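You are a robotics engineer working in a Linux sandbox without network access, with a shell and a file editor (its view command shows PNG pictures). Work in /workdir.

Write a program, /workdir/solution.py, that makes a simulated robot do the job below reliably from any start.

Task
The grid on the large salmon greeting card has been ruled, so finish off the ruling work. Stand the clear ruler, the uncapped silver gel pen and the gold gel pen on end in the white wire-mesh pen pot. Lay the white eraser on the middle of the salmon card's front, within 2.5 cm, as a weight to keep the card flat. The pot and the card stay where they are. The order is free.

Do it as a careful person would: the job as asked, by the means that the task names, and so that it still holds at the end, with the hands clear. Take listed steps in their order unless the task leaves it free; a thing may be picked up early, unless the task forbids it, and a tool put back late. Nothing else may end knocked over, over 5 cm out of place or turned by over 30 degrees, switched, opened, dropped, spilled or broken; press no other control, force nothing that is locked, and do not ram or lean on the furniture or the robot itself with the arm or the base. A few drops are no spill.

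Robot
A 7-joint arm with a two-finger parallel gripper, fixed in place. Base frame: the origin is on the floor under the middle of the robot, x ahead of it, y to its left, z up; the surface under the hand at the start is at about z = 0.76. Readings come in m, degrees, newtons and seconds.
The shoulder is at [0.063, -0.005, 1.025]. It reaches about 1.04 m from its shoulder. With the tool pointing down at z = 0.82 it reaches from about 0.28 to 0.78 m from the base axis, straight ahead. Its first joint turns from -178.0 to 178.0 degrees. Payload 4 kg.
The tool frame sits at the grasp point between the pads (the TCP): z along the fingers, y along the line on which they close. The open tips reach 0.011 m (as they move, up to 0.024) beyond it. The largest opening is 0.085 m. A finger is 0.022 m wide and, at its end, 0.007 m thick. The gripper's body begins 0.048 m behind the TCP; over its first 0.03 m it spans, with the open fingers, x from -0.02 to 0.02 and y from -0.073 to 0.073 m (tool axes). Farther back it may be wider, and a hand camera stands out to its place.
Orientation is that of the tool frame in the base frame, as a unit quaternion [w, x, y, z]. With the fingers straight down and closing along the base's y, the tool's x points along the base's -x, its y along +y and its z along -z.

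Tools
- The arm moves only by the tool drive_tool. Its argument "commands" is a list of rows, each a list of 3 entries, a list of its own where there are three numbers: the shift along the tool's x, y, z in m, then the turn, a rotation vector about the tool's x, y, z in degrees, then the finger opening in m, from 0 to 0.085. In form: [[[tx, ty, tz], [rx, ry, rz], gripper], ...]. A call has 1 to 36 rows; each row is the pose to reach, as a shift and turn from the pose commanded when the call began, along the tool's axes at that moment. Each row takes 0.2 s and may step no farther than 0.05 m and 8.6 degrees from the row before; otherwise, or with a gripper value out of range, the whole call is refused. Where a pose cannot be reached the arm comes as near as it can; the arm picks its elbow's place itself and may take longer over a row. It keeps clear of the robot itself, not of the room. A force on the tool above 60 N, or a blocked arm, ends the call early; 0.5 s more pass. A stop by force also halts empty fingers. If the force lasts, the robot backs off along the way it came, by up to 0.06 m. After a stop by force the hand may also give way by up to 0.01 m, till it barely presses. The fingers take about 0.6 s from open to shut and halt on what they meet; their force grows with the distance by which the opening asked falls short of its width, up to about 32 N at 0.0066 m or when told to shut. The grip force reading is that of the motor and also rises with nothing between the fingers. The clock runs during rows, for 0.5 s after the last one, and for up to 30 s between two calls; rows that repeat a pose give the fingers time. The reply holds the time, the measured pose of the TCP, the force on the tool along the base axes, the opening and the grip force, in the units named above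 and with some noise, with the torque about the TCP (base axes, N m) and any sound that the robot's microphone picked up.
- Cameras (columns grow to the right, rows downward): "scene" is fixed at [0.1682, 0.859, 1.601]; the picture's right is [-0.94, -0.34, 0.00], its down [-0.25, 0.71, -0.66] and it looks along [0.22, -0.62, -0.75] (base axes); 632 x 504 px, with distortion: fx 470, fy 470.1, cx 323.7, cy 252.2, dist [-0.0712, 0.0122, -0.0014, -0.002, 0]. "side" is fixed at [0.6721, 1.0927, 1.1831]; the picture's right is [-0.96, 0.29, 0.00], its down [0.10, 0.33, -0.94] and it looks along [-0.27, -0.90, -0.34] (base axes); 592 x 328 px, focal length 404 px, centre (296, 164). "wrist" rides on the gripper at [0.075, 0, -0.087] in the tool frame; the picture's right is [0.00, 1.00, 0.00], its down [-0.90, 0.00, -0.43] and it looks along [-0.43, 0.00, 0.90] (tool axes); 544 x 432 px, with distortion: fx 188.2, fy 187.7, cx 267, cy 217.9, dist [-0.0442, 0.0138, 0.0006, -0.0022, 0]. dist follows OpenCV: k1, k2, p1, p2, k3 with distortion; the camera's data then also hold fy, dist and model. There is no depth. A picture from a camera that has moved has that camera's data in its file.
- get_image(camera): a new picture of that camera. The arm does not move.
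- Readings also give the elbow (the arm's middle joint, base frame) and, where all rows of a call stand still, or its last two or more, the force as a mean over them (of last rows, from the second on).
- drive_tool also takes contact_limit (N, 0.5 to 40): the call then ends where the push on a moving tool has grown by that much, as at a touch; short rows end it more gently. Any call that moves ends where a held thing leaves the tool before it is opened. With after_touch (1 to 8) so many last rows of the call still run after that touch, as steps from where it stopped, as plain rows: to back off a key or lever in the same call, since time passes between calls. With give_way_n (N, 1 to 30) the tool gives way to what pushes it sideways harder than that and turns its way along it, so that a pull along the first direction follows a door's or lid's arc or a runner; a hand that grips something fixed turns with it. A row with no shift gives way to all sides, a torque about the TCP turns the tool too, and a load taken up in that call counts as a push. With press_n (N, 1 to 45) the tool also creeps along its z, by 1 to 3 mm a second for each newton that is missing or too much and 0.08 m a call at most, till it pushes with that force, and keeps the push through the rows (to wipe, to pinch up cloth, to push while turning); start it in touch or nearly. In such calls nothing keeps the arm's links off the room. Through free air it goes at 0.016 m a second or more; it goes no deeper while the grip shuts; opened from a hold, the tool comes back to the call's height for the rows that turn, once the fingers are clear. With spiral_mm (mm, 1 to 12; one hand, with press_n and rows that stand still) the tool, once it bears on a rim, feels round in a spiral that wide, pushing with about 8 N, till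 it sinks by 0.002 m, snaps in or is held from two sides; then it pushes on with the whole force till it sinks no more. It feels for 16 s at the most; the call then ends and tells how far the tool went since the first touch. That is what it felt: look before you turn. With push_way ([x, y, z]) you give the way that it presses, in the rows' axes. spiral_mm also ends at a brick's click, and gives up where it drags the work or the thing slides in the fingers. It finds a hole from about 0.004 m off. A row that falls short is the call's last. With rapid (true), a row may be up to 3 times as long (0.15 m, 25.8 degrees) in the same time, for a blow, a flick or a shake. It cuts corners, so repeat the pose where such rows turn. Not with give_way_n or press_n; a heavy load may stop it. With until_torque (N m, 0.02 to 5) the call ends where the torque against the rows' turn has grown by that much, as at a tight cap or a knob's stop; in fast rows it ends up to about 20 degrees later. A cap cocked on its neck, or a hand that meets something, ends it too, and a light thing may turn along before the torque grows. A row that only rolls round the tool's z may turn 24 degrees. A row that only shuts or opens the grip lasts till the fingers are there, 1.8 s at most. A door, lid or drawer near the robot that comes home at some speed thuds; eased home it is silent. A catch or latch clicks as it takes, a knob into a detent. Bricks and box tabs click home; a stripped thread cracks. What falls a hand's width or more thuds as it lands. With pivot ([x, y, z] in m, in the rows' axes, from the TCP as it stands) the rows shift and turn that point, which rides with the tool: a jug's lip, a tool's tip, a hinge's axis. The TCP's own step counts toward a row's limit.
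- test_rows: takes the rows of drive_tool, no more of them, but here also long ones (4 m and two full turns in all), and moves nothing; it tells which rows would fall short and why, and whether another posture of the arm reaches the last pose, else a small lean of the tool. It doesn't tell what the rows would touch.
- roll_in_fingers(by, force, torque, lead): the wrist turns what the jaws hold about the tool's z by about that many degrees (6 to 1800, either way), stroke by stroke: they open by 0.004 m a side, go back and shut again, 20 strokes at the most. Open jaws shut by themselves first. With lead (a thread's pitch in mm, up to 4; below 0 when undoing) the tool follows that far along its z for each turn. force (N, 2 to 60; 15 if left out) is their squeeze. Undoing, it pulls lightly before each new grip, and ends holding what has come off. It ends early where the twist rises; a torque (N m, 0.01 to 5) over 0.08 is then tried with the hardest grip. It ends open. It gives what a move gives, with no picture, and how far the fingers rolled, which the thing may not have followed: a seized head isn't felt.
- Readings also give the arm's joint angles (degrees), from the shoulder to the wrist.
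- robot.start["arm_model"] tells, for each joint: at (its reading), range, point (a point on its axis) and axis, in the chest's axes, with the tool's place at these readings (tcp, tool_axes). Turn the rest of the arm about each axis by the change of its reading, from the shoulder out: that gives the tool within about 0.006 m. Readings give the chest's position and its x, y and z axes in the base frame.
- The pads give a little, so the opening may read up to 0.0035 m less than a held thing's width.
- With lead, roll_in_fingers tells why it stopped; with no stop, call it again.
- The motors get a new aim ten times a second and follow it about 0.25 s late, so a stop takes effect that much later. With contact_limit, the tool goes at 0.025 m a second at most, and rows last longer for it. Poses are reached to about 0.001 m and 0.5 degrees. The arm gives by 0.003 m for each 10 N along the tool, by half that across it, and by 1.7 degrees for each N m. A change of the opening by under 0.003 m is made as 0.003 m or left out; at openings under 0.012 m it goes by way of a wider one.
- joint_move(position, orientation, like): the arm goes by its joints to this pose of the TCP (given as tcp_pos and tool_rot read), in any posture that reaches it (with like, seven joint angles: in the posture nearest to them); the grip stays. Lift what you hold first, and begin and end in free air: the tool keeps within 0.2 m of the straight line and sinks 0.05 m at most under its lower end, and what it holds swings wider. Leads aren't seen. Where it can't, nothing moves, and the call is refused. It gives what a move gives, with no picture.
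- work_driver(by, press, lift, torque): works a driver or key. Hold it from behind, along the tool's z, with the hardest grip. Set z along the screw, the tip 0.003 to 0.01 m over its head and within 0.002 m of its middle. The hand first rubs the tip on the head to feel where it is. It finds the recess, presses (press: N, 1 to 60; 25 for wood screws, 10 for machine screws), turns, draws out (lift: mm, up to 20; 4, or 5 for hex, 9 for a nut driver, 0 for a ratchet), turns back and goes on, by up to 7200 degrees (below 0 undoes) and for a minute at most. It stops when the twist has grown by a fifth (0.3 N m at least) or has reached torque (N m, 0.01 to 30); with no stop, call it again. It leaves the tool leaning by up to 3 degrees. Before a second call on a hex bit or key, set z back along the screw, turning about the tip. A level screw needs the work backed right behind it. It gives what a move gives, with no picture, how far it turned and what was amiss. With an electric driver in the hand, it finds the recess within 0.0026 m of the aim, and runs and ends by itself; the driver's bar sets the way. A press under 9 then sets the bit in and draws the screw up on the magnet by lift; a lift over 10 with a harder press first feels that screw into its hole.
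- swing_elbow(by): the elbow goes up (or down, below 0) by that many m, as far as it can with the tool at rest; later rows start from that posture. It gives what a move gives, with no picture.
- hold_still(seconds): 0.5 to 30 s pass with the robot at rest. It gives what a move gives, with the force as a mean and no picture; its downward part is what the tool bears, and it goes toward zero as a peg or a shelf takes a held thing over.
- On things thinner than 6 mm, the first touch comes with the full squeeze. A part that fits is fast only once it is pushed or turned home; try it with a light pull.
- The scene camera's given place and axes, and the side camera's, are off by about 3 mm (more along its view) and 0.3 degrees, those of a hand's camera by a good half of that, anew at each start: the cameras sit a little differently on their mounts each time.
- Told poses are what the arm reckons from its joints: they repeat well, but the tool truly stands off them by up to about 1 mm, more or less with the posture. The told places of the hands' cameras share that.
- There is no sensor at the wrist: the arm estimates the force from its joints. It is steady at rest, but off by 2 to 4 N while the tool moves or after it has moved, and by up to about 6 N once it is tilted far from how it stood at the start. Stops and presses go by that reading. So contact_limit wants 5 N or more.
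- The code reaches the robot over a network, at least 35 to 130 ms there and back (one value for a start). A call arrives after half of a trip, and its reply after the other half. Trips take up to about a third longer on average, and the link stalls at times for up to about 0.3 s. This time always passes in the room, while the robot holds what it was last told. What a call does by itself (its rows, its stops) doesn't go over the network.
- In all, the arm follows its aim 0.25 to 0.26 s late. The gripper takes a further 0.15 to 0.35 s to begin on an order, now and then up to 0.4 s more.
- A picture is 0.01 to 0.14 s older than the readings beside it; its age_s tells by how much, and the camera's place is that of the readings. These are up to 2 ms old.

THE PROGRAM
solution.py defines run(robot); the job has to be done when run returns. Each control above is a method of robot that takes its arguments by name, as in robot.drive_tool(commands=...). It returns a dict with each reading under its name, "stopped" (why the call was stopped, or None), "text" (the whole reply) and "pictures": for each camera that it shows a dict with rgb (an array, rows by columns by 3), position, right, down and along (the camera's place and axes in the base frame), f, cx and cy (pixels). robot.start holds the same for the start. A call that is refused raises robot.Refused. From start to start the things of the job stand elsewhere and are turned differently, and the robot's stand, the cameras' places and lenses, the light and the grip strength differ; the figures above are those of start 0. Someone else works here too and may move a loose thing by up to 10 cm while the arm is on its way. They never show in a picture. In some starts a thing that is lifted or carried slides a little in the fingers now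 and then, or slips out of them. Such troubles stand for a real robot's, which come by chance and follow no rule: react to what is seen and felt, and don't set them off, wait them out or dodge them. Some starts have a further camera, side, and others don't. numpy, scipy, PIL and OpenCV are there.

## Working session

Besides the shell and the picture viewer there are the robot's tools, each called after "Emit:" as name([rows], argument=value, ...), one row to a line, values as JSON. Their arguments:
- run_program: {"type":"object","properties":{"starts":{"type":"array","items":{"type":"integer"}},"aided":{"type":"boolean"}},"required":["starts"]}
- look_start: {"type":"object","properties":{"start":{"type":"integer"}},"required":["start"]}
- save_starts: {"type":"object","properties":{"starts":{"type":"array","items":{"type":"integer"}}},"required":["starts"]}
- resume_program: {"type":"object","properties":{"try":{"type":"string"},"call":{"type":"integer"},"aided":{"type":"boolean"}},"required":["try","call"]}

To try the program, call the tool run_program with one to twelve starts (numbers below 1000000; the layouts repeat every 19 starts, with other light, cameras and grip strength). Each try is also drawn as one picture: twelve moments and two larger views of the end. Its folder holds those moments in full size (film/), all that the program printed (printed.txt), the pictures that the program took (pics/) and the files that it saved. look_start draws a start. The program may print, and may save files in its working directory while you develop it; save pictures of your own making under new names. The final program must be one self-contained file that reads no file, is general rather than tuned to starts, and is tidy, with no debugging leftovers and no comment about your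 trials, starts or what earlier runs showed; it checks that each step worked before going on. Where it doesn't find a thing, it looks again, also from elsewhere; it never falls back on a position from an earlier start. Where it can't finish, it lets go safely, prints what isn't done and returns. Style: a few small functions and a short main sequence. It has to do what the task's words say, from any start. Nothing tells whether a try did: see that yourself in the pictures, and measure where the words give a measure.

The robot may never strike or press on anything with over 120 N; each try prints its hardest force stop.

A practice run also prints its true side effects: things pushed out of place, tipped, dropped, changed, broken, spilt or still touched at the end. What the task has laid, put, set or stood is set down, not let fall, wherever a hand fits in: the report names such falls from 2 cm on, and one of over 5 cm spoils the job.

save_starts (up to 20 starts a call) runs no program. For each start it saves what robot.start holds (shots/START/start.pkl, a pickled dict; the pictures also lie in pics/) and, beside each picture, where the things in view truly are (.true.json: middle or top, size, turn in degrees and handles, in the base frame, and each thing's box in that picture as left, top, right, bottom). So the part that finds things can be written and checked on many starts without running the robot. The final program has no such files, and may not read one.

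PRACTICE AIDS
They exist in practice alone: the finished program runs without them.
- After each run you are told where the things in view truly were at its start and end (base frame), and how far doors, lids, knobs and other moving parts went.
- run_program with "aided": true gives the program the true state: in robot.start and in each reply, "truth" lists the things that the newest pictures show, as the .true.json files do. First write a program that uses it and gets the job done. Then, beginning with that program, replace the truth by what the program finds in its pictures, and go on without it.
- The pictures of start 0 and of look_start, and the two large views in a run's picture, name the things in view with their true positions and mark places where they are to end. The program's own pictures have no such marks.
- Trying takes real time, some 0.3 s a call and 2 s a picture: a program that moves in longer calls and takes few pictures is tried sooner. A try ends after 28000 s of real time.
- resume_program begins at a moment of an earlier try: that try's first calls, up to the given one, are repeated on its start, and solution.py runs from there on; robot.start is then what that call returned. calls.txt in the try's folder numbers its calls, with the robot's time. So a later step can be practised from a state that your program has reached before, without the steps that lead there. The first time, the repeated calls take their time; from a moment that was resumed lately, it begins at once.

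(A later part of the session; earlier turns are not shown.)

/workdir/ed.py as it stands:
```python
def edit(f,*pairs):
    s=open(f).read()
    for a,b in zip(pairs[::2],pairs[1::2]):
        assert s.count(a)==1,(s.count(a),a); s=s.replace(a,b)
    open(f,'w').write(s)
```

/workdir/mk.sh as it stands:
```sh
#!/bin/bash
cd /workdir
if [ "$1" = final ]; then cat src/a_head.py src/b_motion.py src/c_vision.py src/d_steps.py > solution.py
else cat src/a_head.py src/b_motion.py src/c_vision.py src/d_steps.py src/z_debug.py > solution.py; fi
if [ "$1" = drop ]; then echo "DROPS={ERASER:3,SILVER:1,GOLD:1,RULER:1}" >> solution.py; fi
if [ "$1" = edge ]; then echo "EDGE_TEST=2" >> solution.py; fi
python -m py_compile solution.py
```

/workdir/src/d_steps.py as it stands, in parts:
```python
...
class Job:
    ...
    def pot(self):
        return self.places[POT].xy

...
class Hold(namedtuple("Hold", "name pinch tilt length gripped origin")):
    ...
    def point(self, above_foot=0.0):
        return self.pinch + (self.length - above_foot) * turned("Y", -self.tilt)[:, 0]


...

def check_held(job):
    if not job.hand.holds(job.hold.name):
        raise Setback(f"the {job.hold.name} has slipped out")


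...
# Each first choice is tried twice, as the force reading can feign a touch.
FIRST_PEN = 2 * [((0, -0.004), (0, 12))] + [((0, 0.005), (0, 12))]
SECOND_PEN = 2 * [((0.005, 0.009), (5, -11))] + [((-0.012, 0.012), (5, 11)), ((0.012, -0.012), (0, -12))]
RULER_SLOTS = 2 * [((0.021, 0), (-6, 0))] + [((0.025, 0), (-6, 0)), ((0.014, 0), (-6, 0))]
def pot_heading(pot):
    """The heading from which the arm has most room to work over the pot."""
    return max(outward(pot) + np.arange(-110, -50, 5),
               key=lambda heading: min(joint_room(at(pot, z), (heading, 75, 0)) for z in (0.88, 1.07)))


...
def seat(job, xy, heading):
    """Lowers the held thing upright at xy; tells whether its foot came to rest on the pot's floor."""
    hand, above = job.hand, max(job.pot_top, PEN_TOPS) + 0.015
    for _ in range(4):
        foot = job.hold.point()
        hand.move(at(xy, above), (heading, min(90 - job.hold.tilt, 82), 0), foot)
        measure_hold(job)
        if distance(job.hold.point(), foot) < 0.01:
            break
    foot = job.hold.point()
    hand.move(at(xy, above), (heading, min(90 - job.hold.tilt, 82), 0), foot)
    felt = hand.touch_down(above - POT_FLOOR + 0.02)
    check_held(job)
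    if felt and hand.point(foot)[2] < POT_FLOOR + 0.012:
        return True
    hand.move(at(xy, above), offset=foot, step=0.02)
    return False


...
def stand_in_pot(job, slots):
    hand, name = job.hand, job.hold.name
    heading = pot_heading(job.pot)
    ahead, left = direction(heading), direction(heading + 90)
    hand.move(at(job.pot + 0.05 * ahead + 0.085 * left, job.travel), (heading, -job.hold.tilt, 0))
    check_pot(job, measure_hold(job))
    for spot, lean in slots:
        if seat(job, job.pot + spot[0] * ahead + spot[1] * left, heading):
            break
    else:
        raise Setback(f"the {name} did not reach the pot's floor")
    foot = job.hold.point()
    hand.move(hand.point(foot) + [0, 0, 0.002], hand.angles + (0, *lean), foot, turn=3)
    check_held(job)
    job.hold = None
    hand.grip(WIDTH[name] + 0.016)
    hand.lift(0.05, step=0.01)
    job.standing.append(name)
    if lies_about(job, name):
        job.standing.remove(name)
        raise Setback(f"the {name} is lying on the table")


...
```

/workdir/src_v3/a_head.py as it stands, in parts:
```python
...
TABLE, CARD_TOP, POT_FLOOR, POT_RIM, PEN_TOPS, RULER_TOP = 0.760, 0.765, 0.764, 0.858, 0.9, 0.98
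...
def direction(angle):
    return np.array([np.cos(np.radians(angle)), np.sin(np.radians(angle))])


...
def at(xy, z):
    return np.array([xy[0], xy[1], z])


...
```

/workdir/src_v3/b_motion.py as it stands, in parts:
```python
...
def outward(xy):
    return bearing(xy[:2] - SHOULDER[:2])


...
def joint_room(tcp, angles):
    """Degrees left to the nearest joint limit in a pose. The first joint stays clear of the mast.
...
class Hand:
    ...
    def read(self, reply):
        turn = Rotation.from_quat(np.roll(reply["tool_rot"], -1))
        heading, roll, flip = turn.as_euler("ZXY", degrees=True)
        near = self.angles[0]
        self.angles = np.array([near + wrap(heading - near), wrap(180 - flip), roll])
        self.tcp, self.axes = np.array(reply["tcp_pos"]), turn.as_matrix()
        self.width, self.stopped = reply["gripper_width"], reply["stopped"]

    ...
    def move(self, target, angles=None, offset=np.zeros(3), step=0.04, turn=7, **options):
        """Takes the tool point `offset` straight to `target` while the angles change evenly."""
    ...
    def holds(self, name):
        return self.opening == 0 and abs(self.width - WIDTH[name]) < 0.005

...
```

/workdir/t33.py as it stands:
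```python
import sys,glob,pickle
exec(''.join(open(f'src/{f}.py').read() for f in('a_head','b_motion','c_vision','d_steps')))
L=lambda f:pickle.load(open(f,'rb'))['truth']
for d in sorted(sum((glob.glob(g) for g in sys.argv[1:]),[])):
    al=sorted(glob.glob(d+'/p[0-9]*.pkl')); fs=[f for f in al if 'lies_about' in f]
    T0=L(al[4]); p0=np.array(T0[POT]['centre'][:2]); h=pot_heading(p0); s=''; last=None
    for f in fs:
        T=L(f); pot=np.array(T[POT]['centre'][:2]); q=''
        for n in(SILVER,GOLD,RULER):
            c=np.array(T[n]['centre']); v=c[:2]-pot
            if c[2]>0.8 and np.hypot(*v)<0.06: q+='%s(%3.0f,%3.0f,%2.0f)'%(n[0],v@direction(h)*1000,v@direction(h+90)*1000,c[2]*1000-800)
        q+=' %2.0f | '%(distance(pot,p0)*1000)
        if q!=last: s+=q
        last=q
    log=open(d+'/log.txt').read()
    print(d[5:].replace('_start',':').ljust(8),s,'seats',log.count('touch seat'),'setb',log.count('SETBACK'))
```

```bash
cd /workdir && PYTHONPATH=. python - <<'E'
from ed import edit
edit('src/d_steps.py',
'''FIRST_PEN = 2 * [((0, -0.004), (0, 12))] + [((0, 0.005), (0, 12))]
SECOND_PEN = 2 * [((0.005, 0.009), (5, -11))] + [((-0.012, 0.012), (5, 11)), ((0.012, -0.012), (0, -12))]''',
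'''FIRST_PEN = 2 * [((0.002, 0.002), (0, 13))] + [((-0.008, 0.01), (5, 11))]
SECOND_PEN = 2 * [((0.007, 0.015), (7, -7))] + [((-0.012, 0.012), (5, 11)), ((0.012, -0.012), (0, -12))]''',
'''    """Lowers the held thing upright at xy; tells whether its foot came to rest on the pot's floor."""''',
'''    """Lowers the held thing upright at xy. Tells whether its foot came to rest on the pot's floor,
    or it left the fingers when it was already inside the pot."""''',
'''    check_held(job)
    if felt and hand.point(foot)[2] < POT_FLOOR + 0.012:
        return True
    hand.move(at(xy, above), offset=foot, step=0.02)''',
'''    if felt and hand.point(foot)[2] < (POT_FLOOR + 0.012 if hand.holds(job.hold.name) else POT_RIM):
        return True
    check_held(job)
    hand.move(at(xy, above), offset=foot, step=0.02)''',
'''foot, turn=3)
    check_held(job)
    job.hold = None''',
'''foot, turn=3, contact_limit=12)
    job.hold = None''')
E
./mk.sh; awk 'length>120' src/d_steps.py | wc -l; python - <<'E'
exec(''.join(open(f'/workdir/src/{f}.py').read() for f in('a_head','b_motion','c_vision','d_steps')))
pots=[(0.312,0.088),(0.404,0.076),(0.232,0.209),(0.452,-0.06),(0.403,0.045),(0.404,-0.009),(0.29,0.05),(0.467,0.264),(0.345,0.176),(0.374,0.073),(0.402,0.03),(0.397,0.044),(0.362,0.039),(0.42,0.068),(0.316,0.022),(0.344,0.051),(0.353,0.009),(0.322,0.202),(0.444,0.323)]
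for p in pots:
    p=np.array(p); h=pot_heading(p)
    print(p,round(h-outward(p)),[round(joint_room(at(p+o,0.89),(h,pi,r))) for pi,r,o in((78,0,0),(85,-7,0.02*direction(h+130)),(89,-7,0.02*direction(h+130)),(78,13,0.025*direction(h-90)))],end='; ')
E
```

```text
0
[0.312 0.088] -75 [21, 27, 28, 16]; [0.404 0.076] -70 [26, 29, 26, 20]; [0.232 0.209] -95 [9, 9, 9, 5]; [ 0.452 -0.06 ] -65 [27, 29, 26, 20]; [0.403 0.045] -70 [25, 29, 26, 19]; [ 0.404 -0.009] -70 [25, 29, 26, 19]; [0.29 0.05] -75 [18, 24, 25, 13]; [0.467 0.264] -60 [34, 29, 26, 28]; [0.345 0.176] -70 [22, 21, 21, 18]; [0.374 0.073] -70 [23, 29, 28, 17]; [0.402 0.03 ] -70 [25, 29, 26, 19]; [0.397 0.044] -70 [25, 29, 27, 18]; [0.362 0.039] -70 [21, 27, 28, 15]; [0.42  0.068] -70 [28, 28, 25, 21]; [0.316 0.022] -75 [20, 26, 27, 15]; [0.344 0.051] -75 [23, 29, 27, 17]; [0.353 0.009] -75 [23, 29, 27, 18]; [0.322 0.202] -75 [18, 17, 17, 15]; [0.444 0.323] -65 [29, 27, 24, 28]; 
```

Emit:
run_program(starts=[360,361,362,363,364,365,366,367,368,369,370,376], aided=true)

```text
start 360: the program ran to its end; ended at 355 s after 173 calls; force stops 0; side effects: none; picture: runs/035_start360/film.png
truly, at the start (base frame, m): clear ruler middle [0.259, 0.432, 0.761], turned -97.0 degrees; pen pot middle [0.345, 0.176, 0.809], turned 174.0 degrees; silver gel pen middle [0.38, 0.28, 0.764], turned -90.0 degrees; gold gel pen middle [0.38, 0.45, 0.765], turned -90.0 degrees; eraser middle [0.386, 0.589, 0.766], turned -90.0 degrees; card front top [0.721, 0.35, 0.767], turned -90.0 degrees; gold pen cap middle [0.433, 0.449, 0.766], turned -90.0 degrees
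truly, at the end (base frame, m): clear ruler middle [0.371, 0.155, 0.869], turned -38.0 degrees; pen pot middle [0.345, 0.176, 0.809], turned 174.0 degrees; silver gel pen middle [0.334, 0.158, 0.831], turned -156.0 degrees; gold gel pen middle [0.348, 0.201, 0.833], turned -131.0 degrees; eraser middle [0.723, 0.346, 0.767], turned -153.0 degrees; card front top [0.722, 0.35, 0.761], turned -90.0 degrees; glue stick cap middle [0.645, 0.025, 0.835], turned -90.0 degrees; glue stick middle [0.645, 0.025, 0.801], turned -90.0 degrees; green finished card cover middle [0.862, -0.015, 1.13], turned to 55.0 degrees (shut 1.0, open 178.0); green note card middle [0.53, 0.155, 0.76], turned -107.0 degrees; grey pen cap middle [0.671, 0.166, 0.765], turned 60.0 degrees; blue note card middle [0.522, 0.045, 0.76], turned -85.0 degrees; gold pen cap middle [0.339, 0.212, 0.882], turned -135.0 degrees; white card offcut middle [0.695, 0.185, 0.76], turned -15.0 degrees; green pen cap middle [0.752, 0.083, 0.766], turned 89.0 degrees; blue stick-on gem middle [0.726, 0.029, 0.763], turned -90.0 degrees
truly, parts that move: heat tool switch slides from 0 (shut) to 13 (open) mm: 0 at the start, 0 to 0 on the way, 0 at the end; card cover turns from 0 (shut) to 178 (open) degrees: 4.9 at the start, -0 to 4.9 on the way, 0.4 at the end; green finished card cover turns from 1 (shut) to 178 (open) degrees: 55 at the start, 55 to 55 on the way, 55 at the end
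Done.
t 354.8 pictures 46

start 361: the program ran to its end; ended at 423 s after 213 calls; force stops 0; side effects: none; picture: runs/035_start361/film.png
truly, at the start (base frame, m): clear ruler middle [0.223, 0.459, 0.761], turned -91.0 degrees; pen pot middle [0.374, 0.073, 0.809], turned 32.0 degrees; silver gel pen middle [0.38, 0.28, 0.764], turned -90.0 degrees; gold gel pen middle [0.38, 0.45, 0.765], turned -90.0 degrees; eraser middle [0.438, 0.584, 0.766], turned -90.0 degrees; card front top [0.721, 0.351, 0.767], turned -90.0 degrees; green note card middle [0.53, 0.155, 0.76], turned -107.0 degrees
truly, at the end (base frame, m): clear ruler middle [0.392, 0.045, 0.868], turned -57.0 degrees; pen pot middle [0.374, 0.073, 0.809], turned 32.0 degrees; silver gel pen middle [0.354, 0.061, 0.833], turned -119.0 degrees; gold gel pen middle [0.382, 0.097, 0.833], turned -146.0 degrees; eraser middle [0.724, 0.349, 0.767], turned -152.0 degrees; card front top [0.722, 0.35, 0.761], turned -90.0 degrees; glue stick cap middle [0.645, 0.025, 0.835], turned -90.0 degrees; gold pen cap middle [0.375, 0.11, 0.882], turned -148.0 degrees; glue stick middle [0.645, 0.025, 0.801], turned -90.0 degrees; green finished card cover middle [0.862, -0.015, 1.13], turned to 55.0 degrees (shut 1.0, open 178.0); green note card middle [0.53, 0.155, 0.76], turned -107.0 degrees; grey pen cap middle [0.671, 0.166, 0.765], turned 60.0 degrees; blue note card middle [0.522, 0.045, 0.76], turned -85.0 degrees; white card offcut middle [0.695, 0.185, 0.76], turned -15.0 degrees; green pen cap middle [0.752, 0.083, 0.766], turned 89.0 degrees; blue stick-on gem middle [0.726, 0.029, 0.763], turned -90.0 degrees
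truly, parts that move: heat tool switch slides from 0 (shut) to 13 (open) mm: 0 at the start, 0 to 0 on the way, 0 at the end; card cover turns from 0 (shut) to 178 (open) degrees: 4.9 at the start, -0 to 4.9 on the way, 0.4 at the end; green finished card cover turns from 1 (shut) to 178 (open) degrees: 55 at the start, 55 to 55 on the way, 55 at the end
Setback: the move was stopped in row 9: the held thing left the tool; the commanded pose is now the measured one.
Setback: it found no way there; nothing moved.
Done.
t 423.1 pictures 55

start 362: the program ran to its end; ended at 329 s after 163 calls; force stops 0; side effects: none; picture: runs/035_start362/film.png
truly, at the start (base frame, m): clear ruler middle [0.256, 0.353, 0.761], turned -99.0 degrees; pen pot middle [0.402, 0.03, 0.809], turned 172.0 degrees; silver gel pen middle [0.38, 0.28, 0.764], turned -90.0 degrees; gold gel pen middle [0.38, 0.45, 0.765], turned -90.0 degrees; eraser middle [0.444, 0.583, 0.766], turned -90.0 degrees; card front top [0.721, 0.35, 0.767], turned -90.0 degrees; green note card middle [0.53, 0.155, 0.76], turned -107.0 degrees; glue stick cap middle [0.645, 0.025, 0.835], turned -90.0 degrees; blue note card middle [0.522, 0.045, 0.76], turned -85.0 degrees; glue stick middle [0.645, 0.025, 0.801], turned -90.0 degrees; red paint pan middle [0.49, -0.05, 0.766], turned -90.0 degrees; grey pen cap middle [0.671, 0.166, 0.765], turned 60.0 degrees
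truly, at the end (base frame, m): clear ruler middle [0.414, -0.001, 0.868], turned -68.0 degrees; pen pot middle [0.402, 0.03, 0.809], turned 172.0 degrees; silver gel pen middle [0.384, 0.019, 0.832], turned 178.0 degrees; gold gel pen middle [0.419, 0.049, 0.833], turned -155.0 degrees; eraser middle [0.727, 0.348, 0.767], turned -152.0 degrees; card front top [0.722, 0.35, 0.761], turned -90.0 degrees; glue stick cap middle [0.645, 0.025, 0.835], turned -90.0 degrees; gold pen cap middle [0.419, 0.063, 0.882], turned -159.0 degrees; glue stick middle [0.645, 0.025, 0.801], turned -90.0 degrees; green finished card cover middle [0.862, -0.015, 1.13], turned to 55.0 degrees (shut 1.0, open 178.0); green note card middle [0.53, 0.155, 0.76], turned -107.0 degrees; grey pen cap middle [0.671, 0.166, 0.765], turned 60.0 degrees; blue note card middle [0.522, 0.045, 0.76], turned -85.0 degrees; white card offcut middle [0.695, 0.185, 0.76], turned -15.0 degrees; green pen cap middle [0.752, 0.083, 0.766], turned 89.0 degrees; blue stick-on gem middle [0.726, 0.029, 0.763], turned -90.0 degrees
truly, parts that move: heat tool switch slides from 0 (shut) to 13 (open) mm: 0 at the start, 0 to 0 on the way, 0 at the end; card cover turns from 0 (shut) to 178 (open) degrees: 4.9 at the start, -0 to 4.9 on the way, 0.3 at the end; green finished card cover turns from 1 (shut) to 178 (open) degrees: 55 at the start, 55 to 55 on the way, 55 at the end
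Done.
t 329.2 pictures 44

start 363: the program ran to its end; ended at 335 s after 163 calls; force stops 0; side effects: none; picture: runs/035_start363/film.png
truly, at the start (base frame, m): clear ruler middle [0.43, 0.326, 0.761], turned -6.0 degrees; pen pot middle [0.397, 0.044, 0.809], turned -50.0 degrees; silver gel pen middle [0.38, 0.23, 0.764], turned -90.0 degrees; gold gel pen middle [0.38, 0.4, 0.765], turned -90.0 degrees; eraser middle [0.376, 0.539, 0.766], turned -90.0 degrees; card front top [0.721, 0.3, 0.767], turned -90.0 degrees; green note card middle [0.53, 0.105, 0.76], turned -107.0 degrees; gold pen cap middle [0.433, 0.399, 0.766], turned -90.0 degrees; glue stick cap middle [0.645, -0.025, 0.835], turned -90.0 degrees; blue note card middle [0.522, -0.005, 0.76], turned -85.0 degrees; grey pen cap middle [0.671, 0.116, 0.765], turned 60.0 degrees; glue stick middle [0.645, -0.025, 0.801], turned -90.0 degrees; white card offcut middle [0.695, 0.135, 0.76], turned -15.0 degrees; red paint pan middle [0.49, -0.1, 0.766], turned -90.0 degrees; card cover middle [0.721, 0.3, 0.767], turned to 4.9 degrees (shut 0.0, open 178.0); salmon greeting card middle [0.72, 0.3, 0.76], turned -90.0 degrees
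truly, at the end (base frame, m): clear ruler middle [0.41, 0.014, 0.869], turned 115.0 degrees; pen pot middle [0.397, 0.043, 0.809], turned -49.0 degrees; silver gel pen middle [0.376, 0.032, 0.833], turned -124.0 degrees; gold gel pen middle [0.41, 0.065, 0.833], turned -156.0 degrees; eraser middle [0.724, 0.298, 0.767], turned -156.0 degrees; card front top [0.722, 0.3, 0.761], turned -90.0 degrees; glue stick cap middle [0.645, -0.025, 0.835], turned -90.0 degrees; gold pen cap middle [0.409, 0.079, 0.882], turned -160.0 degrees; glue stick middle [0.645, -0.025, 0.801], turned -90.0 degrees; grey pen cap middle [0.671, 0.116, 0.765], turned 60.0 degrees; green note card middle [0.53, 0.105, 0.76], turned -107.0 degrees; green finished card cover middle [0.862, -0.065, 1.13], turned to 55.0 degrees (shut 1.0, open 178.0); blue note card middle [0.522, -0.005, 0.76], turned -85.0 degrees; white card offcut middle [0.695, 0.135, 0.76], turned -15.0 degrees; green pen cap middle [0.752, 0.033, 0.766], turned 89.0 degrees; blue stick-on gem middle [0.726, -0.021, 0.763], turned -90.0 degrees
truly, parts that move: card cover turns from 0 (shut) to 178 (open) degrees: 4.9 at the start, -0 to 4.9 on the way, 0.3 at the end; heat tool switch slides from 0 (shut) to 13 (open) mm: 0 at the start, 0 to 0 on the way, 0 at the end; green finished card cover turns from 1 (shut) to 178 (open) degrees: 55 at the start, 55 to 55 on the way, 55 at the end
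Done.
t 334.9 pictures 44

start 364: the program ran to its end; ended at 394 s after 189 calls; force stops 0; side effects: none; picture: runs/035_start364/film.png
truly, at the start (base frame, m): clear ruler middle [0.244, 0.449, 0.761], turned 108.0 degrees; pen pot middle [0.362, 0.039, 0.809], turned -110.0 degrees; silver gel pen middle [0.38, 0.18, 0.764], turned -90.0 degrees; gold gel pen middle [0.38, 0.35, 0.765], turned -90.0 degrees; eraser middle [0.422, 0.46, 0.766], turned -90.0 degrees; card front top [0.721, 0.25, 0.767], turned -90.0 degrees; glue stick cap middle [0.645, -0.075, 0.835], turned -90.0 degrees; red paint pan middle [0.49, -0.15, 0.766], turned -90.0 degrees; blue note card middle [0.522, -0.055, 0.76], turned -85.0 degrees; glue stick middle [0.645, -0.075, 0.801], turned -90.0 degrees; blue paint pan middle [0.498, -0.203, 0.766], turned -90.0 degrees; green note card middle [0.53, 0.055, 0.76], turned -107.0 degrees; art brush middle [0.55, -0.21, 0.765], turned 86.0 degrees; green finished card cover middle [0.862, -0.115, 1.13], turned to 55.0 degrees (shut 1.0, open 178.0); green paint pan middle [0.487, -0.275, 0.766], turned -90.0 degrees
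truly, at the end (base frame, m): clear ruler middle [0.376, 0.01, 0.869], turned 115.0 degrees; pen pot middle [0.362, 0.039, 0.809], turned -110.0 degrees; silver gel pen middle [0.344, 0.026, 0.832], turned 178.0 degrees; gold gel pen middle [0.378, 0.058, 0.833], turned -153.0 degrees; eraser middle [0.723, 0.249, 0.767], turned -159.0 degrees; card front top [0.722, 0.25, 0.761], turned -90.0 degrees; glue stick cap middle [0.645, -0.075, 0.835], turned -90.0 degrees; gold pen cap middle [0.378, 0.072, 0.882], turned -156.0 degrees; glue stick middle [0.645, -0.075, 0.801], turned -90.0 degrees; grey pen cap middle [0.671, 0.066, 0.765], turned 60.0 degrees; green note card middle [0.53, 0.055, 0.76], turned -107.0 degrees; green finished card cover middle [0.862, -0.115, 1.13], turned to 55.0 degrees (shut 1.0, open 178.0); white card offcut middle [0.695, 0.085, 0.76], turned -15.0 degrees; blue note card middle [0.522, -0.055, 0.76], turned -85.0 degrees; green pen cap middle [0.752, -0.017, 0.766], turned 89.0 degrees; pink pen cap middle [0.777, 0.031, 0.766], turned 84.0 degrees
truly, parts that move: green finished card cover turns from 1 (shut) to 178 (open) degrees: 55 at the start, 55 to 55 on the way, 55 at the end; heat tool switch slides from 0 (shut) to 13 (open) mm: 0 at the start, 0 to 0 on the way, 0 at the end; card cover turns from 0 (shut) to 178 (open) degrees: 4.9 at the start, -0 to 4.9 on the way, 0.4 at the end; embossing press lever turns from 0 (shut) to 50 (open) degrees: -0 at the start, -0 to -0 on the way, -0 at the end
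Setback: the move was stopped in row 7: the arm was blocked (arm near the robot's body); the commanded pose is now the measured one.
Done.
t 393.8 pictures 47

start 365: the program ran to its end; ended at 362 s after 180 calls; force stops 0; side effects: none; picture: runs/035_start365/film.png
truly, at the start (base frame, m): clear ruler middle [0.326, 0.339, 0.761], turned 2.0 degrees; pen pot middle [0.42, 0.068, 0.809], turned 143.0 degrees; silver gel pen middle [0.43, 0.28, 0.764], turned -90.0 degrees; gold gel pen middle [0.43, 0.45, 0.765], turned -90.0 degrees; eraser middle [0.453, 0.576, 0.766], turned -90.0 degrees; card front top [0.771, 0.35, 0.767], turned -90.0 degrees
truly, at the end (base frame, m): clear ruler middle [0.438, 0.042, 0.869], turned 122.0 degrees; pen pot middle [0.42, 0.068, 0.809], turned 143.0 degrees; silver gel pen middle [0.398, 0.057, 0.833], turned -120.0 degrees; gold gel pen middle [0.407, 0.073, 0.829], turned -152.0 degrees; eraser middle [0.773, 0.348, 0.767], turned -154.0 degrees; card front top [0.772, 0.35, 0.761], turned -90.0 degrees; glue stick cap middle [0.695, 0.025, 0.835], turned -90.0 degrees; gold pen cap middle [0.383, 0.072, 0.874], turned -161.0 degrees; glue stick middle [0.695, 0.025, 0.801], turned -90.0 degrees; blue note card middle [0.572, 0.045, 0.76], turned -85.0 degrees; green note card middle [0.58, 0.155, 0.76], turned -107.0 degrees; grey pen cap middle [0.721, 0.166, 0.765], turned 60.0 degrees; red paint pan middle [0.54, -0.05, 0.766], turned -90.0 degrees; green finished card cover middle [0.912, -0.015, 1.13], turned to 55.0 degrees (shut 1.0, open 178.0); white card offcut middle [0.745, 0.185, 0.76], turned -15.0 degrees; art brush middle [0.6, -0.11, 0.765], turned 86.0 degrees
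truly, parts that move: heat tool switch slides from 0 (shut) to 13 (open) mm: 0 at the start, 0 to 0 on the way, 0 at the end; card cover turns from 0 (shut) to 178 (open) degrees: 4.9 at the start, -0 to 4.9 on the way, 0.4 at the end; green finished card cover turns from 1 (shut) to 178 (open) degrees: 55 at the start, 55 to 55 on the way, 55 at the end
Done.
t 361.5 pictures 49

start 366: the program ran to its end; ended at 353 s after 172 calls; force stops 0; side effects: none; picture: runs/035_start366/film.png
truly, at the start (base frame, m): clear ruler middle [0.271, 0.339, 0.761], turned 90.0 degrees; pen pot middle [0.316, 0.022, 0.809], turned -167.0 degrees; silver gel pen middle [0.38, 0.28, 0.764], turned -90.0 degrees; gold gel pen middle [0.38, 0.45, 0.765], turned -90.0 degrees; eraser middle [0.375, 0.552, 0.766], turned -90.0 degrees; card front top [0.721, 0.35, 0.767], turned -90.0 degrees; green note card middle [0.53, 0.155, 0.76], turned -107.0 degrees; gold pen cap middle [0.433, 0.449, 0.766], turned -90.0 degrees
truly, at the end (base frame, m): clear ruler middle [0.326, -0.009, 0.869], turned 109.0 degrees; pen pot middle [0.316, 0.022, 0.809], turned -167.0 degrees; silver gel pen middle [0.297, 0.011, 0.832], turned 176.0 degrees; gold gel pen middle [0.329, 0.043, 0.833], turned -160.0 degrees; eraser middle [0.725, 0.349, 0.767], turned -152.0 degrees; card front top [0.722, 0.35, 0.761], turned -90.0 degrees; glue stick cap middle [0.645, 0.025, 0.835], turned -90.0 degrees; glue stick middle [0.645, 0.025, 0.801], turned -90.0 degrees; green finished card cover middle [0.862, -0.015, 1.13], turned to 55.0 degrees (shut 1.0, open 178.0); green note card middle [0.53, 0.155, 0.76], turned -107.0 degrees; grey pen cap middle [0.671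, 0.166, 0.765], turned 60.0 degrees; blue note card middle [0.522, 0.045, 0.76], turned -85.0 degrees; gold pen cap middle [0.326, 0.058, 0.882], turned -164.0 degrees; white card offcut middle [0.695, 0.185, 0.76], turned -15.0 degrees; green pen cap middle [0.752, 0.083, 0.766], turned 89.0 degrees; blue stick-on gem middle [0.726, 0.029, 0.763], turned -90.0 degrees
truly, parts that move: heat tool switch slides from 0 (shut) to 13 (open) mm: 0 at the start, 0 to 0 on the way, 0 at the end; card cover turns from 0 (shut) to 178 (open) degrees: 4.9 at the start, -0 to 4.9 on the way, 0.3 at the end; green finished card cover turns from 1 (shut) to 178 (open) degrees: 55 at the start, 55 to 55 on the way, 55 at the end
Done.
t 353.3 pictures 47

start 367: the program ran to its end; ended at 331 s after 165 calls; force stops 0; side effects: none; picture: runs/035_start367/film.png
truly, at the start (base frame, m): clear ruler middle [0.322, 0.48, 0.761], turned -13.0 degrees; pen pot middle [0.344, 0.051, 0.809], turned -33.0 degrees; silver gel pen middle [0.43, 0.23, 0.764], turned -90.0 degrees; gold gel pen middle [0.43, 0.4, 0.765], turned -90.0 degrees; eraser middle [0.49, 0.528, 0.766], turned -90.0 degrees; card front top [0.771, 0.3, 0.767], turned -90.0 degrees; gold pen cap middle [0.483, 0.399, 0.766], turned -90.0 degrees; green note card middle [0.58, 0.105, 0.76], turned -107.0 degrees
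truly, at the end (base frame, m): clear ruler middle [0.358, 0.021, 0.868], turned 116.0 degrees; pen pot middle [0.344, 0.051, 0.809], turned -33.0 degrees; silver gel pen middle [0.321, 0.04, 0.833], turned -139.0 degrees; gold gel pen middle [0.359, 0.071, 0.833], turned -149.0 degrees; eraser middle [0.774, 0.3, 0.767], turned -157.0 degrees; card front top [0.772, 0.3, 0.761], turned -90.0 degrees; glue stick cap middle [0.695, -0.025, 0.835], turned -90.0 degrees; glue stick middle [0.695, -0.025, 0.801], turned -90.0 degrees; gold pen cap middle [0.358, 0.085, 0.882], turned -152.0 degrees; green note card middle [0.58, 0.105, 0.76], turned -107.0 degrees; blue note card middle [0.572, -0.005, 0.76], turned -85.0 degrees; grey pen cap middle [0.721, 0.116, 0.765], turned 60.0 degrees; white card offcut middle [0.745, 0.135, 0.76], turned -15.0 degrees; red paint pan middle [0.54, -0.1, 0.766], turned -90.0 degrees; green finished card cover middle [0.912, -0.065, 1.13], turned to 55.0 degrees (shut 1.0, open 178.0); blue stick-on gem middle [0.776, -0.021, 0.763], turned -90.0 degrees
truly, parts that move: heat tool switch slides from 0 (shut) to 13 (open) mm: 0 at the start, 0 to 0 on the way, 0 at the end; card cover turns from 0 (shut) to 178 (open) degrees: 4.9 at the start, -0 to 4.9 on the way, 0.3 at the end; green finished card cover turns from 1 (shut) to 178 (open) degrees: 55 at the start, 55 to 55 on the way, 55 at the end
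Done.
t 331.1 pictures 45

start 368: the program ran to its end; ended at 354 s after 165 calls; force stops 0; side effects: none; picture: runs/035_start368/film.png
truly, at the start (base frame, m): clear ruler middle [0.313, 0.345, 0.761], turned 1.0 degrees; pen pot middle [0.353, 0.009, 0.809], turned -77.0 degrees; silver gel pen middle [0.38, 0.28, 0.764], turned -90.0 degrees; gold gel pen middle [0.38, 0.45, 0.765], turned -90.0 degrees; eraser middle [0.43, 0.58, 0.766], turned -90.0 degrees; card front top [0.721, 0.35, 0.767], turned -90.0 degrees; green note card middle [0.53, 0.155, 0.76], turned -107.0 degrees; blue note card middle [0.522, 0.045, 0.76], turned -85.0 degrees; glue stick cap middle [0.645, 0.025, 0.835], turned -90.0 degrees; red paint pan middle [0.49, -0.05, 0.766], turned -90.0 degrees; glue stick middle [0.645, 0.025, 0.801], turned -90.0 degrees; blue paint pan middle [0.498, -0.103, 0.766], turned -90.0 degrees; art brush middle [0.55, -0.11, 0.765], turned 86.0 degrees; grey pen cap middle [0.671, 0.166, 0.765], turned 60.0 degrees
truly, at the end (base frame, m): clear ruler middle [0.362, -0.023, 0.868], turned 105.0 degrees; pen pot middle [0.353, 0.009, 0.809], turned -77.0 degrees; silver gel pen middle [0.334, -0.002, 0.832], turned 169.0 degrees; gold gel pen middle [0.369, 0.028, 0.833], turned -165.0 degrees; eraser middle [0.725, 0.349, 0.767], turned -153.0 degrees; card front top [0.722, 0.35, 0.761], turned -90.0 degrees; glue stick cap middle [0.645, 0.025, 0.835], turned -90.0 degrees; glue stick middle [0.645, 0.025, 0.801], turned -90.0 degrees; gold pen cap middle [0.367, 0.043, 0.882], turned -170.0 degrees; green finished card cover middle [0.862, -0.015, 1.13], turned to 55.0 degrees (shut 1.0, open 178.0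); green note card middle [0.53, 0.155, 0.76], turned -107.0 degrees; grey pen cap middle [0.671, 0.166, 0.765], turned 60.0 degrees; blue note card middle [0.522, 0.045, 0.76], turned -85.0 degrees; white card offcut middle [0.695, 0.185, 0.76], turned -15.0 degrees; green pen cap middle [0.752, 0.083, 0.766], turned 89.0 degrees; blue stick-on gem middle [0.726, 0.029, 0.763], turned -90.0 degrees
truly, parts that move: heat tool switch slides from 0 (shut) to 13 (open) mm: 0 at the start, 0 to 0 on the way, 0 at the end; card cover turns from 0 (shut) to 178 (open) degrees: 4.9 at the start, -0 to 4.9 on the way, 0.3 at the end; green finished card cover turns from 1 (shut) to 178 (open) degrees: 55 at the start, 55 to 55 on the way, 55 at the end
Done.
t 353.6 pictures 44

start 369: the program ran to its end; ended at 353 s after 171 calls; force stops 0; side effects: none; picture: runs/035_start369/film.png
truly, at the start (base frame, m): clear ruler middle [0.423, 0.365, 0.761], turned 26.0 degrees; pen pot middle [0.322, 0.202, 0.809], turned -145.0 degrees; silver gel pen middle [0.43, 0.28, 0.764], turned -90.0 degrees; gold gel pen middle [0.43, 0.45, 0.765], turned -90.0 degrees; eraser middle [0.456, 0.579, 0.766], turned -90.0 degrees; card front top [0.771, 0.35, 0.767], turned -90.0 degrees; red paint pan middle [0.54, -0.05, 0.766], turned -90.0 degrees; blue paint pan middle [0.548, -0.103, 0.766], turned -90.0 degrees; green paint pan middle [0.537, -0.175, 0.766], turned -90.0 degrees; art brush middle [0.6, -0.11, 0.765], turned 86.0 degrees; glue stick cap middle [0.695, 0.025, 0.835], turned -90.0 degrees; blue note card middle [0.572, 0.045, 0.76], turned -85.0 degrees; glue stick middle [0.695, 0.025, 0.801], turned -90.0 degrees; brush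 water cup middle [0.66, -0.198, 0.803], turned -90.0 degrees; green note card middle [0.58, 0.155, 0.76], turned -107.0 degrees
truly, at the end (base frame, m): clear ruler middle [0.346, 0.181, 0.869], turned 141.0 degrees; pen pot middle [0.322, 0.202, 0.809], turned -145.0 degrees; silver gel pen middle [0.302, 0.19, 0.832], turned -122.0 degrees; gold gel pen middle [0.323, 0.227, 0.833], turned -131.0 degrees; eraser middle [0.775, 0.349, 0.767], turned -153.0 degrees; card front top [0.772, 0.35, 0.761], turned -90.0 degrees; glue stick cap middle [0.695, 0.025, 0.835], turned -90.0 degrees; glue stick middle [0.695, 0.025, 0.801], turned -90.0 degrees; blue note card middle [0.572, 0.045, 0.76], turned -85.0 degrees; green note card middle [0.58, 0.155, 0.76], turned -107.0 degrees; grey pen cap middle [0.721, 0.166, 0.765], turned 60.0 degrees; red paint pan middle [0.54, -0.05, 0.766], turned -90.0 degrees; green finished card cover middle [0.912, -0.015, 1.13], turned to 55.0 degrees (shut 1.0, open 178.0); white card offcut middle [0.745, 0.185, 0.76], turned -15.0 degrees; art brush middle [0.6, -0.11, 0.765], turned 86.0 degrees; blue stick-on gem middle [0.776, 0.029, 0.763], turned -90.0 degrees
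truly, parts that move: heat tool switch slides from 0 (shut) to 13 (open) mm: 0 at the start, 0 to 0 on the way, 0 at the end; card cover turns from 0 (shut) to 178 (open) degrees: 4.9 at the start, -0 to 4.9 on the way, 0.4 at the end; green finished card cover turns from 1 (shut) to 178 (open) degrees: 55 at the start, 55 to 55 on the way, 55 at the end
Done.
t 352.6 pictures 46

start 370: the program ran to its end; ended at 360 s after 167 calls; force stops 0; side effects: none; picture: runs/035_start370/film.png
truly, at the start (base frame, m): clear ruler middle [0.283, 0.142, 0.761], turned -99.0 degrees; pen pot middle [0.444, 0.323, 0.809], turned -177.0 degrees; silver gel pen middle [0.43, 0.23, 0.764], turned -90.0 degrees; gold gel pen middle [0.43, 0.4, 0.765], turned -90.0 degrees; eraser middle [0.452, 0.504, 0.766], turned -90.0 degrees; card front top [0.771, 0.3, 0.767], turned -90.0 degrees; red paint pan middle [0.54, -0.1, 0.766], turned -90.0 degrees; glue stick cap middle [0.695, -0.025, 0.835], turned -90.0 degrees; blue note card middle [0.572, -0.005, 0.76], turned -85.0 degrees; blue paint pan middle [0.548, -0.153, 0.766], turned -90.0 degrees; art brush middle [0.6, -0.16, 0.765], turned 86.0 degrees; glue stick middle [0.695, -0.025, 0.801], turned -90.0 degrees; green note card middle [0.58, 0.105, 0.76], turned -107.0 degrees; green paint pan middle [0.537, -0.225, 0.766], turned -90.0 degrees; brush water cup middle [0.66, -0.248, 0.803], turned -90.0 degrees; grey pen cap middle [0.721, 0.116, 0.765], turned 60.0 degrees
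truly, at the end (base frame, m): clear ruler middle [0.473, 0.307, 0.869], turned -28.0 degrees; pen pot middle [0.444, 0.323, 0.809], turned -177.0 degrees; silver gel pen middle [0.438, 0.326, 0.822], turned 63.0 degrees; gold gel pen middle [0.437, 0.3, 0.836], turned 90.0 degrees; eraser middle [0.772, 0.297, 0.767], turned 22.0 degrees; card front top [0.772, 0.3, 0.761], turned -90.0 degrees; glue stick cap middle [0.695, -0.025, 0.835], turned -90.0 degrees; glue stick middle [0.695, -0.025, 0.801], turned -90.0 degrees; green note card middle [0.58, 0.105, 0.76], turned -107.0 degrees; blue note card middle [0.572, -0.005, 0.76], turned -85.0 degrees; grey pen cap middle [0.721, 0.116, 0.765], turned 60.0 degrees; white card offcut middle [0.745, 0.135, 0.76], turned -15.0 degrees; red paint pan middle [0.54, -0.1, 0.766], turned -90.0 degrees; green finished card cover middle [0.912, -0.065, 1.13], turned to 55.0 degrees (shut 1.0, open 178.0); blue stick-on gem middle [0.776, -0.021, 0.763], turned -90.0 degrees; green pen cap middle [0.802, 0.033, 0.766], turned 89.0 degrees
truly, parts that move: heat tool switch slides from 0 (shut) to 13 (open) mm: 0 at the start, 0 to 0 on the way, 0 at the end; card cover turns from 0 (shut) to 178 (open) degrees: 4.9 at the start, -0 to 4.9 on the way, 0.3 at the end; green finished card cover turns from 1 (shut) to 178 (open) degrees: 55 at the start, 55 to 55 on the way, 55 at the end
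Done.
t 360.1 pictures 44

start 376: the program ran to its end; ended at 409 s after 198 calls; force stops 0; side effects: none; picture: runs/035_start376/film.png
truly, at the start (base frame, m): clear ruler middle [0.226, 0.244, 0.761], turned -75.0 degrees; pen pot middle [0.404, -0.009, 0.809], turned 60.0 degrees; silver gel pen middle [0.38, 0.18, 0.764], turned -90.0 degrees; gold gel pen middle [0.38, 0.35, 0.765], turned -90.0 degrees; eraser middle [0.374, 0.481, 0.766], turned -90.0 degrees; card front top [0.721, 0.25, 0.767], turned -90.0 degrees
truly, at the end (base frame, m): clear ruler middle [0.413, -0.039, 0.869], turned -72.0 degrees; pen pot middle [0.404, -0.009, 0.809], turned 60.0 degrees; silver gel pen middle [0.383, -0.02, 0.832], turned -136.0 degrees; gold gel pen middle [0.418, 0.011, 0.833], turned -164.0 degrees; eraser middle [0.723, 0.248, 0.767], turned -158.0 degrees; card front top [0.722, 0.25, 0.761], turned -90.0 degrees; gold pen cap middle [0.416, 0.026, 0.882], turned -168.0 degrees; glue stick cap middle [0.645, -0.075, 0.835], turned -90.0 degrees; glue stick middle [0.645, -0.075, 0.801], turned -90.0 degrees; grey pen cap middle [0.671, 0.066, 0.765], turned 60.0 degrees; green note card middle [0.53, 0.055, 0.76], turned -107.0 degrees; green finished card cover middle [0.862, -0.115, 1.13], turned to 55.0 degrees (shut 1.0, open 178.0); white card offcut middle [0.695, 0.085, 0.76], turned -15.0 degrees; blue note card middle [0.522, -0.055, 0.76], turned -85.0 degrees; green pen cap middle [0.752, -0.017, 0.766], turned 89.0 degrees; pink pen cap middle [0.777, 0.031, 0.766], turned 84.0 degrees
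truly, parts that move: heat tool switch slides from 0 (shut) to 13 (open) mm: 0 at the start, 0 to 0 on the way, 0 at the end; card cover turns from 0 (shut) to 178 (open) degrees: 4.9 at the start, -0 to 4.9 on the way, 0.3 at the end; embossing press lever turns from 0 (shut) to 50 (open) degrees: -0 at the start, -0 to -0 on the way, -0 at the end; green finished card cover turns from 1 (shut) to 178 (open) degrees: 55 at the start, 55 to 55 on the way, 55 at the end
Setback: the move was stopped in row 11: the held thing left the tool; the commanded pose is now the measured one.
Done.
t 408.8 pictures 54
```

```bash
cd /workdir && python t33.py 'runs/035*'; grep "^hold" runs/035*/log.txt | awk '{s=($3=="clear")?$5:$6; if(s<0.36) print}'; grep "^touch seat" runs/035*/log.txt | awk '$5>26'
```

```text
035:360  s(  3,-21,31)  0 | s(  3,-21,31)g(-13, 21,33)  0 | s(  3,-21,31)g(-13, 21,33)c( 33, -0,69)  0 |  seats 3 setb 0
035:361  s( -2,-24,33)  0 | s( -2,-24,33)g(-16, 20,33)  0 | s( -1,-23,33)g(-16, 20,33)c( 33, -0,68)  0 |  seats 3 setb 2
035:362  s(  2,-21,32)  0 | s(  2,-21,32)g(-10, 23,33)  0 | s(  2,-21,32)g(-10, 23,33)c( 33, -2,68)  0 |  seats 3 setb 0
035:363  s(  1,-24,33)  0 | s(  1,-24,33)g(-12, 22,33)  0 | s(  0,-24,33)g(-14, 22,33)c( 32, -2,69)  1 |  seats 3 setb 0
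035:364  s(  3,-22,32)  0 | s(  3,-22,32)g(-10, 23,33)  0 | s(  3,-22,32)g(-10, 23,33)c( 32, -1,69)  0 |  seats 3 setb 1
035:365  s( -2,-25,33)  0 | s( -2,-25,33)g(-14, 21,33)  0 | s( -2,-25,33)g(-11, -9,29)c( 32,  2,69)  0 |  seats 4 setb 0
035:366  s(  4,-22,32)  0 | s(  4,-22,32)g(-15, 20,33)  0 | s(  4,-22,32)g(-15, 19,33)c( 33, -1,69)  0 |  seats 3 setb 0
035:367  s(  0,-25,33)  0 | s(  0,-25,33)g(-12, 22,33)  0 | s(  0,-25,33)g(-12, 22,33)c( 33, -0,68)  0 |  seats 3 setb 0
035:368  s(  5,-21,32)  0 | s(  5,-21,32)g(-14, 21,33)  0 | s(  5,-21,32)g(-14, 21,33)c( 33, -1,68)  0 |  seats 3 setb 0
035:369  s( -9,-22,32)  0 | s( -9,-22,32)g(-14, 20,33)  0 | s( -9,-22,32)g(-14, 20,33)c( 32, -2,69)  0 |  seats 3 setb 0
035:370  g(  3,-24,36)  0 | s( -6,  1,22)g(  3,-24,36)  0 | s( -7,  0,22)g(  3,-24,36)c( 33, -2,69)  0 |  seats 3 setb 0
035:376  s(  4,-23,32)  0 | s(  4,-23,32)g(-15, 20,33)  0 | s(  4,-23,32)g(-15, 20,33)c( 31, -1,69)  0 |  seats 3 setb 1
runs/035_start365/log.txt:touch seat True left 108.2
```

```bash
cd /workdir && echo == 361; awk '/SETBACK/{n++} {print NR": "$0}' runs/035_start361/log.txt | grep -B7 -A5 SETBACK | cut -c1-175; echo == 364; grep -n -B9 -A6 SETBACK runs/035_start364/log.txt | cut -c1-175; grep -l "no way there\|was blocked" runs/0[23]*/printed.txt
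```

```text
== 361
46: touch pick_up True left 2.5
47:       drive_tool 1 58.7 [0.4378, 0.5748, 0.7847] [52.0, 54.6, 5.1, 76.0, -37.0, 35.2, 68.4] [0.8, -0.3, 0.0] 0.046 0.0  
48:       drive_tool 6 61.7 [0.4384, 0.5752, 0.7863] [51.9, 54.5, 5.1, 75.9, -37.0, 35.4, 68.3] [-1.3, 0.3, 1.6] 0.022 39.7  
49: close_on 9 eraser 0.41 [0.4384 0.584 ] -90 moved [0. 0.] err [-1.  0.]
50:       drive_tool 1 62.8 [0.4379, 0.5746, 0.7942] [52.3, 53.7, 5.7, 75.7, -36.4, 36.5, 67.4] [-0.8, 0.5, -1.2] 0.022 39.4  
51:       drive_tool 8 65.1 [0.3783, 0.4847, 0.9564] [53.8, 28.8, 9.2, 91.3, -31.1, 45.5, 62.9] [-0.3, -1.1, -1.0] 0.022 39.3  
52:       drive_tool 9 67.5 [0.6065, 0.2901, 0.9456] [48.6, 33.1, 32.9, 90.9, -31.7, 38.0, 25.5] [0.2, 1.5, -2.4] 0.0035 2.3 stopped in row 9: the held thing left the tool; th
53: SETBACK
54:       drive_tool 3 69.2 [0.6066, 0.2899, 0.9459] [48.6, 33.1, 32.9, 90.9, -31.7, 37.9, 25.5] [0.0, 1.8, -2.6] 0.0187 0.0  
55:       drive_tool 3 70.3 [0.572, 0.2715, 1.0193] [44.5, 32.4, 30.1, 71.3, -18.1, 70.3, 12.9] [-1.2, 0.6, -1.8] 0.0187 0.1  
56:       drive_tool 3 72.3 [0.5722, 0.2715, 1.0196] [44.4, 32.5, 30.0, 71.1, -18.2, 70.5, 12.9] [-0.7, 0.0, -1.2] 0.0853 0.1  
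57:       joint_move 0 78.0 [0.5894, 0.1098, 1.02] [-1.1, 38.1, 0.8, 61.9, -23.7, 88.9, 111.8] [-0.8, 0.5, -1.0] 0.0853 0.0  
58: fit 10 salmon card reach 0.12 0.95 [0.723  0.3489] 46.50743103027344 err [ 2. -2.]
--
184:       drive_tool 9 294.3 [0.2293, 0.498, 0.7837] [44.5, 48.9, -10.7, 100.5, -48.0, 37.2, 123.7] [-3.1, -1.3, 1.0] 0.0488 24.9  
185:       drive_tool 10 297.0 [0.2344, 0.5384, 0.7838] [28.1, 61.6, -57.3, 114.7, -61.9, -29.8, 105.7] [-0.4, -1.4, -1.1] 0.0488 24.5  
186:       drive_tool 3 298.5 [0.2346, 0.5396, 0.7835] [28.2, 61.5, -57.1, 114.5, -62.1, -29.6, 105.9] [-0.4, -1.4, -2.3] 0.0605 0.0  
187:       drive_tool 3 299.7 [0.2347, 0.5391, 0.8233] [28.2, 54.3, -56.7, 114.0, -73.0, -25.3, 112.3] [-0.6, -0.4, -0.6] 0.0605 0.0  
188:       drive_tool 3 300.8 [0.2343, 0.5395, 0.8799] [26.3, 47.0, -59.7, 111.8, -94.6, -24.1, 129.7] [-1.7, 1.0, -2.1] 0.0605 0.0  
189:       drive_tool 4 302.6 [0.2347, 0.5389, 1.0191] [37.4, 48.0, -74.5, 71.3, -132.0, -81.5, 166.5] [-0.1, 0.6, 0.1] 0.0605 0.1  
190:       drive_tool 3 304.1 [0.2339, 0.5391, 1.0197] [37.5, 47.9, -74.5, 71.3, -132.0, -81.6, 166.5] [0.1, 0.7, 0.3] 0.0853 0.1  
191: SETBACK
192:       drive_tool 3 305.4 [0.2339, 0.5391, 1.0198] [37.5, 47.9, -74.5, 71.3, -132.0, -81.6, 166.5] [0.1, 0.6, 0.4] 0.0853 0.1  
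193:       joint_move 0 317.3 [0.3619, 0.4492, 1.0199] [41.1, 38.3, -3.3, 61.8, -21.6, 88.2, 110.3] [-1.9, 0.4, -0.2] 0.0853 0.0  
194: fit 43 clear ruler reach 0.12 0.64 [0.235 0.544] 2 err [1. 1.]
195:       drive_tool 3 321.2 [0.3626, 0.4487, 1.0201] [41.1, 38.4, -3.3, 61.7, -21.6, 88.3, 110.4] [-2.4, 0.4, -0.2] 0.0645 0.0  
196:       drive_tool 11 324.1 [0.2357, 0.5126, 0.9447] [59.4, 21.7, -2.5, 112.3, -48.6, 21.9, 72.8] [-0.5, -1.4, -0.7] 0.0645 0.1  
== 364
156-      drive_tool 3 258.6 [0.2279, 0.5385, 0.8804] [26.9, 46.6, -59.7, 112.1, -95.0, -24.3, 129.4] [0.8, 1.2, 1.0] 0.0604 0.1  
157-      drive_tool 4 260.4 [0.2278, 0.5376, 1.0191] [37.5, 47.9, -74.9, 72.0, -132.1, -81.4, 166.0] [1.9, -0.3, -0.1] 0.0604 0.1  
158-      drive_tool 3 262.0 [0.2279, 0.5376, 1.0191] [37.5, 47.9, -74.9, 72.0, -132.1, -81.4, 165.9] [2.1, -0.2, -0.2] 0.0852 0.0  
159-      joint_move 0 273.1 [0.3575, 0.4522, 1.0201] [41.2, 38.1, -4.2, 62.2, -21.3, 87.7, 110.1] [1.8, 1.5, -1.4] 0.0852 0.1  
160-fit 34 clear ruler reach 0.12 0.66 [0.226 0.539] 2 err [-2. -2.]
161-fit 34 table's edge reach 0.12 0.61 [0.188 0.539] 0 err None
162-      drive_tool 3 277.1 [0.3576, 0.4522, 1.0202] [41.2, 38.3, -4.3, 61.9, -21.1, 88.0, 110.5] [1.8, 1.1, -1.1] 0.0503 0.0  
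163-      drive_tool 12 280.0 [0.2497, 0.496, 0.9816] [79.8, 19.5, 16.7, 100.3, -14.3, 39.6, 18.2] [1.8, -0.7, 2.4] 0.0503 0.2  
164-      drive_tool 11 283.0 [0.201, 0.516, 0.9627] [93.6, 25.0, 14.9, 95.3, 11.7, 45.2, -50.1] [-0.1, 1.3, 1.4] 0.0503 0.0 stopped in row 7: the arm was blocked (arm near th
165:SETBACK
166-      drive_tool 3 284.6 [0.2014, 0.5158, 0.9628] [93.5, 24.9, 14.8, 95.3, 11.6, 45.2, -50.0] [-0.4, 0.9, 0.4] 0.0653 0.0  
167-      drive_tool 2 285.7 [0.2012, 0.5157, 1.0201] [84.7, 26.4, 10.1, 77.9, 1.8, 68.1, -38.5] [0.1, 1.6, 1.5] 0.0653 0.1  
168-      drive_tool 3 287.3 [0.2013, 0.5156, 1.0201] [84.6, 26.4, 10.1, 77.9, 1.8, 68.1, -38.5] [0.1, 1.5, 1.5] 0.0852 0.0  
169-      joint_move 0 295.5 [0.3559, 0.4532, 1.0202] [42.2, 38.2, -3.0, 61.8, -21.6, 88.2, 110.5] [-0.2, 0.2, 0.8] 0.0852 0.1  
170-fit 35 clear ruler reach 0.12 0.66 [0.226 0.539] 2 err [-2. -2.]
171-      drive_tool 3 299.3 [0.3559, 0.4531, 1.02] [42.2, 38.2, -3.0, 61.8, -21.6, 88.2, 110.5] [-0.2, 0.3, 0.9] 0.0644 0.1  
runs/035_start361/printed.txt
runs/035_start364/printed.txt
```

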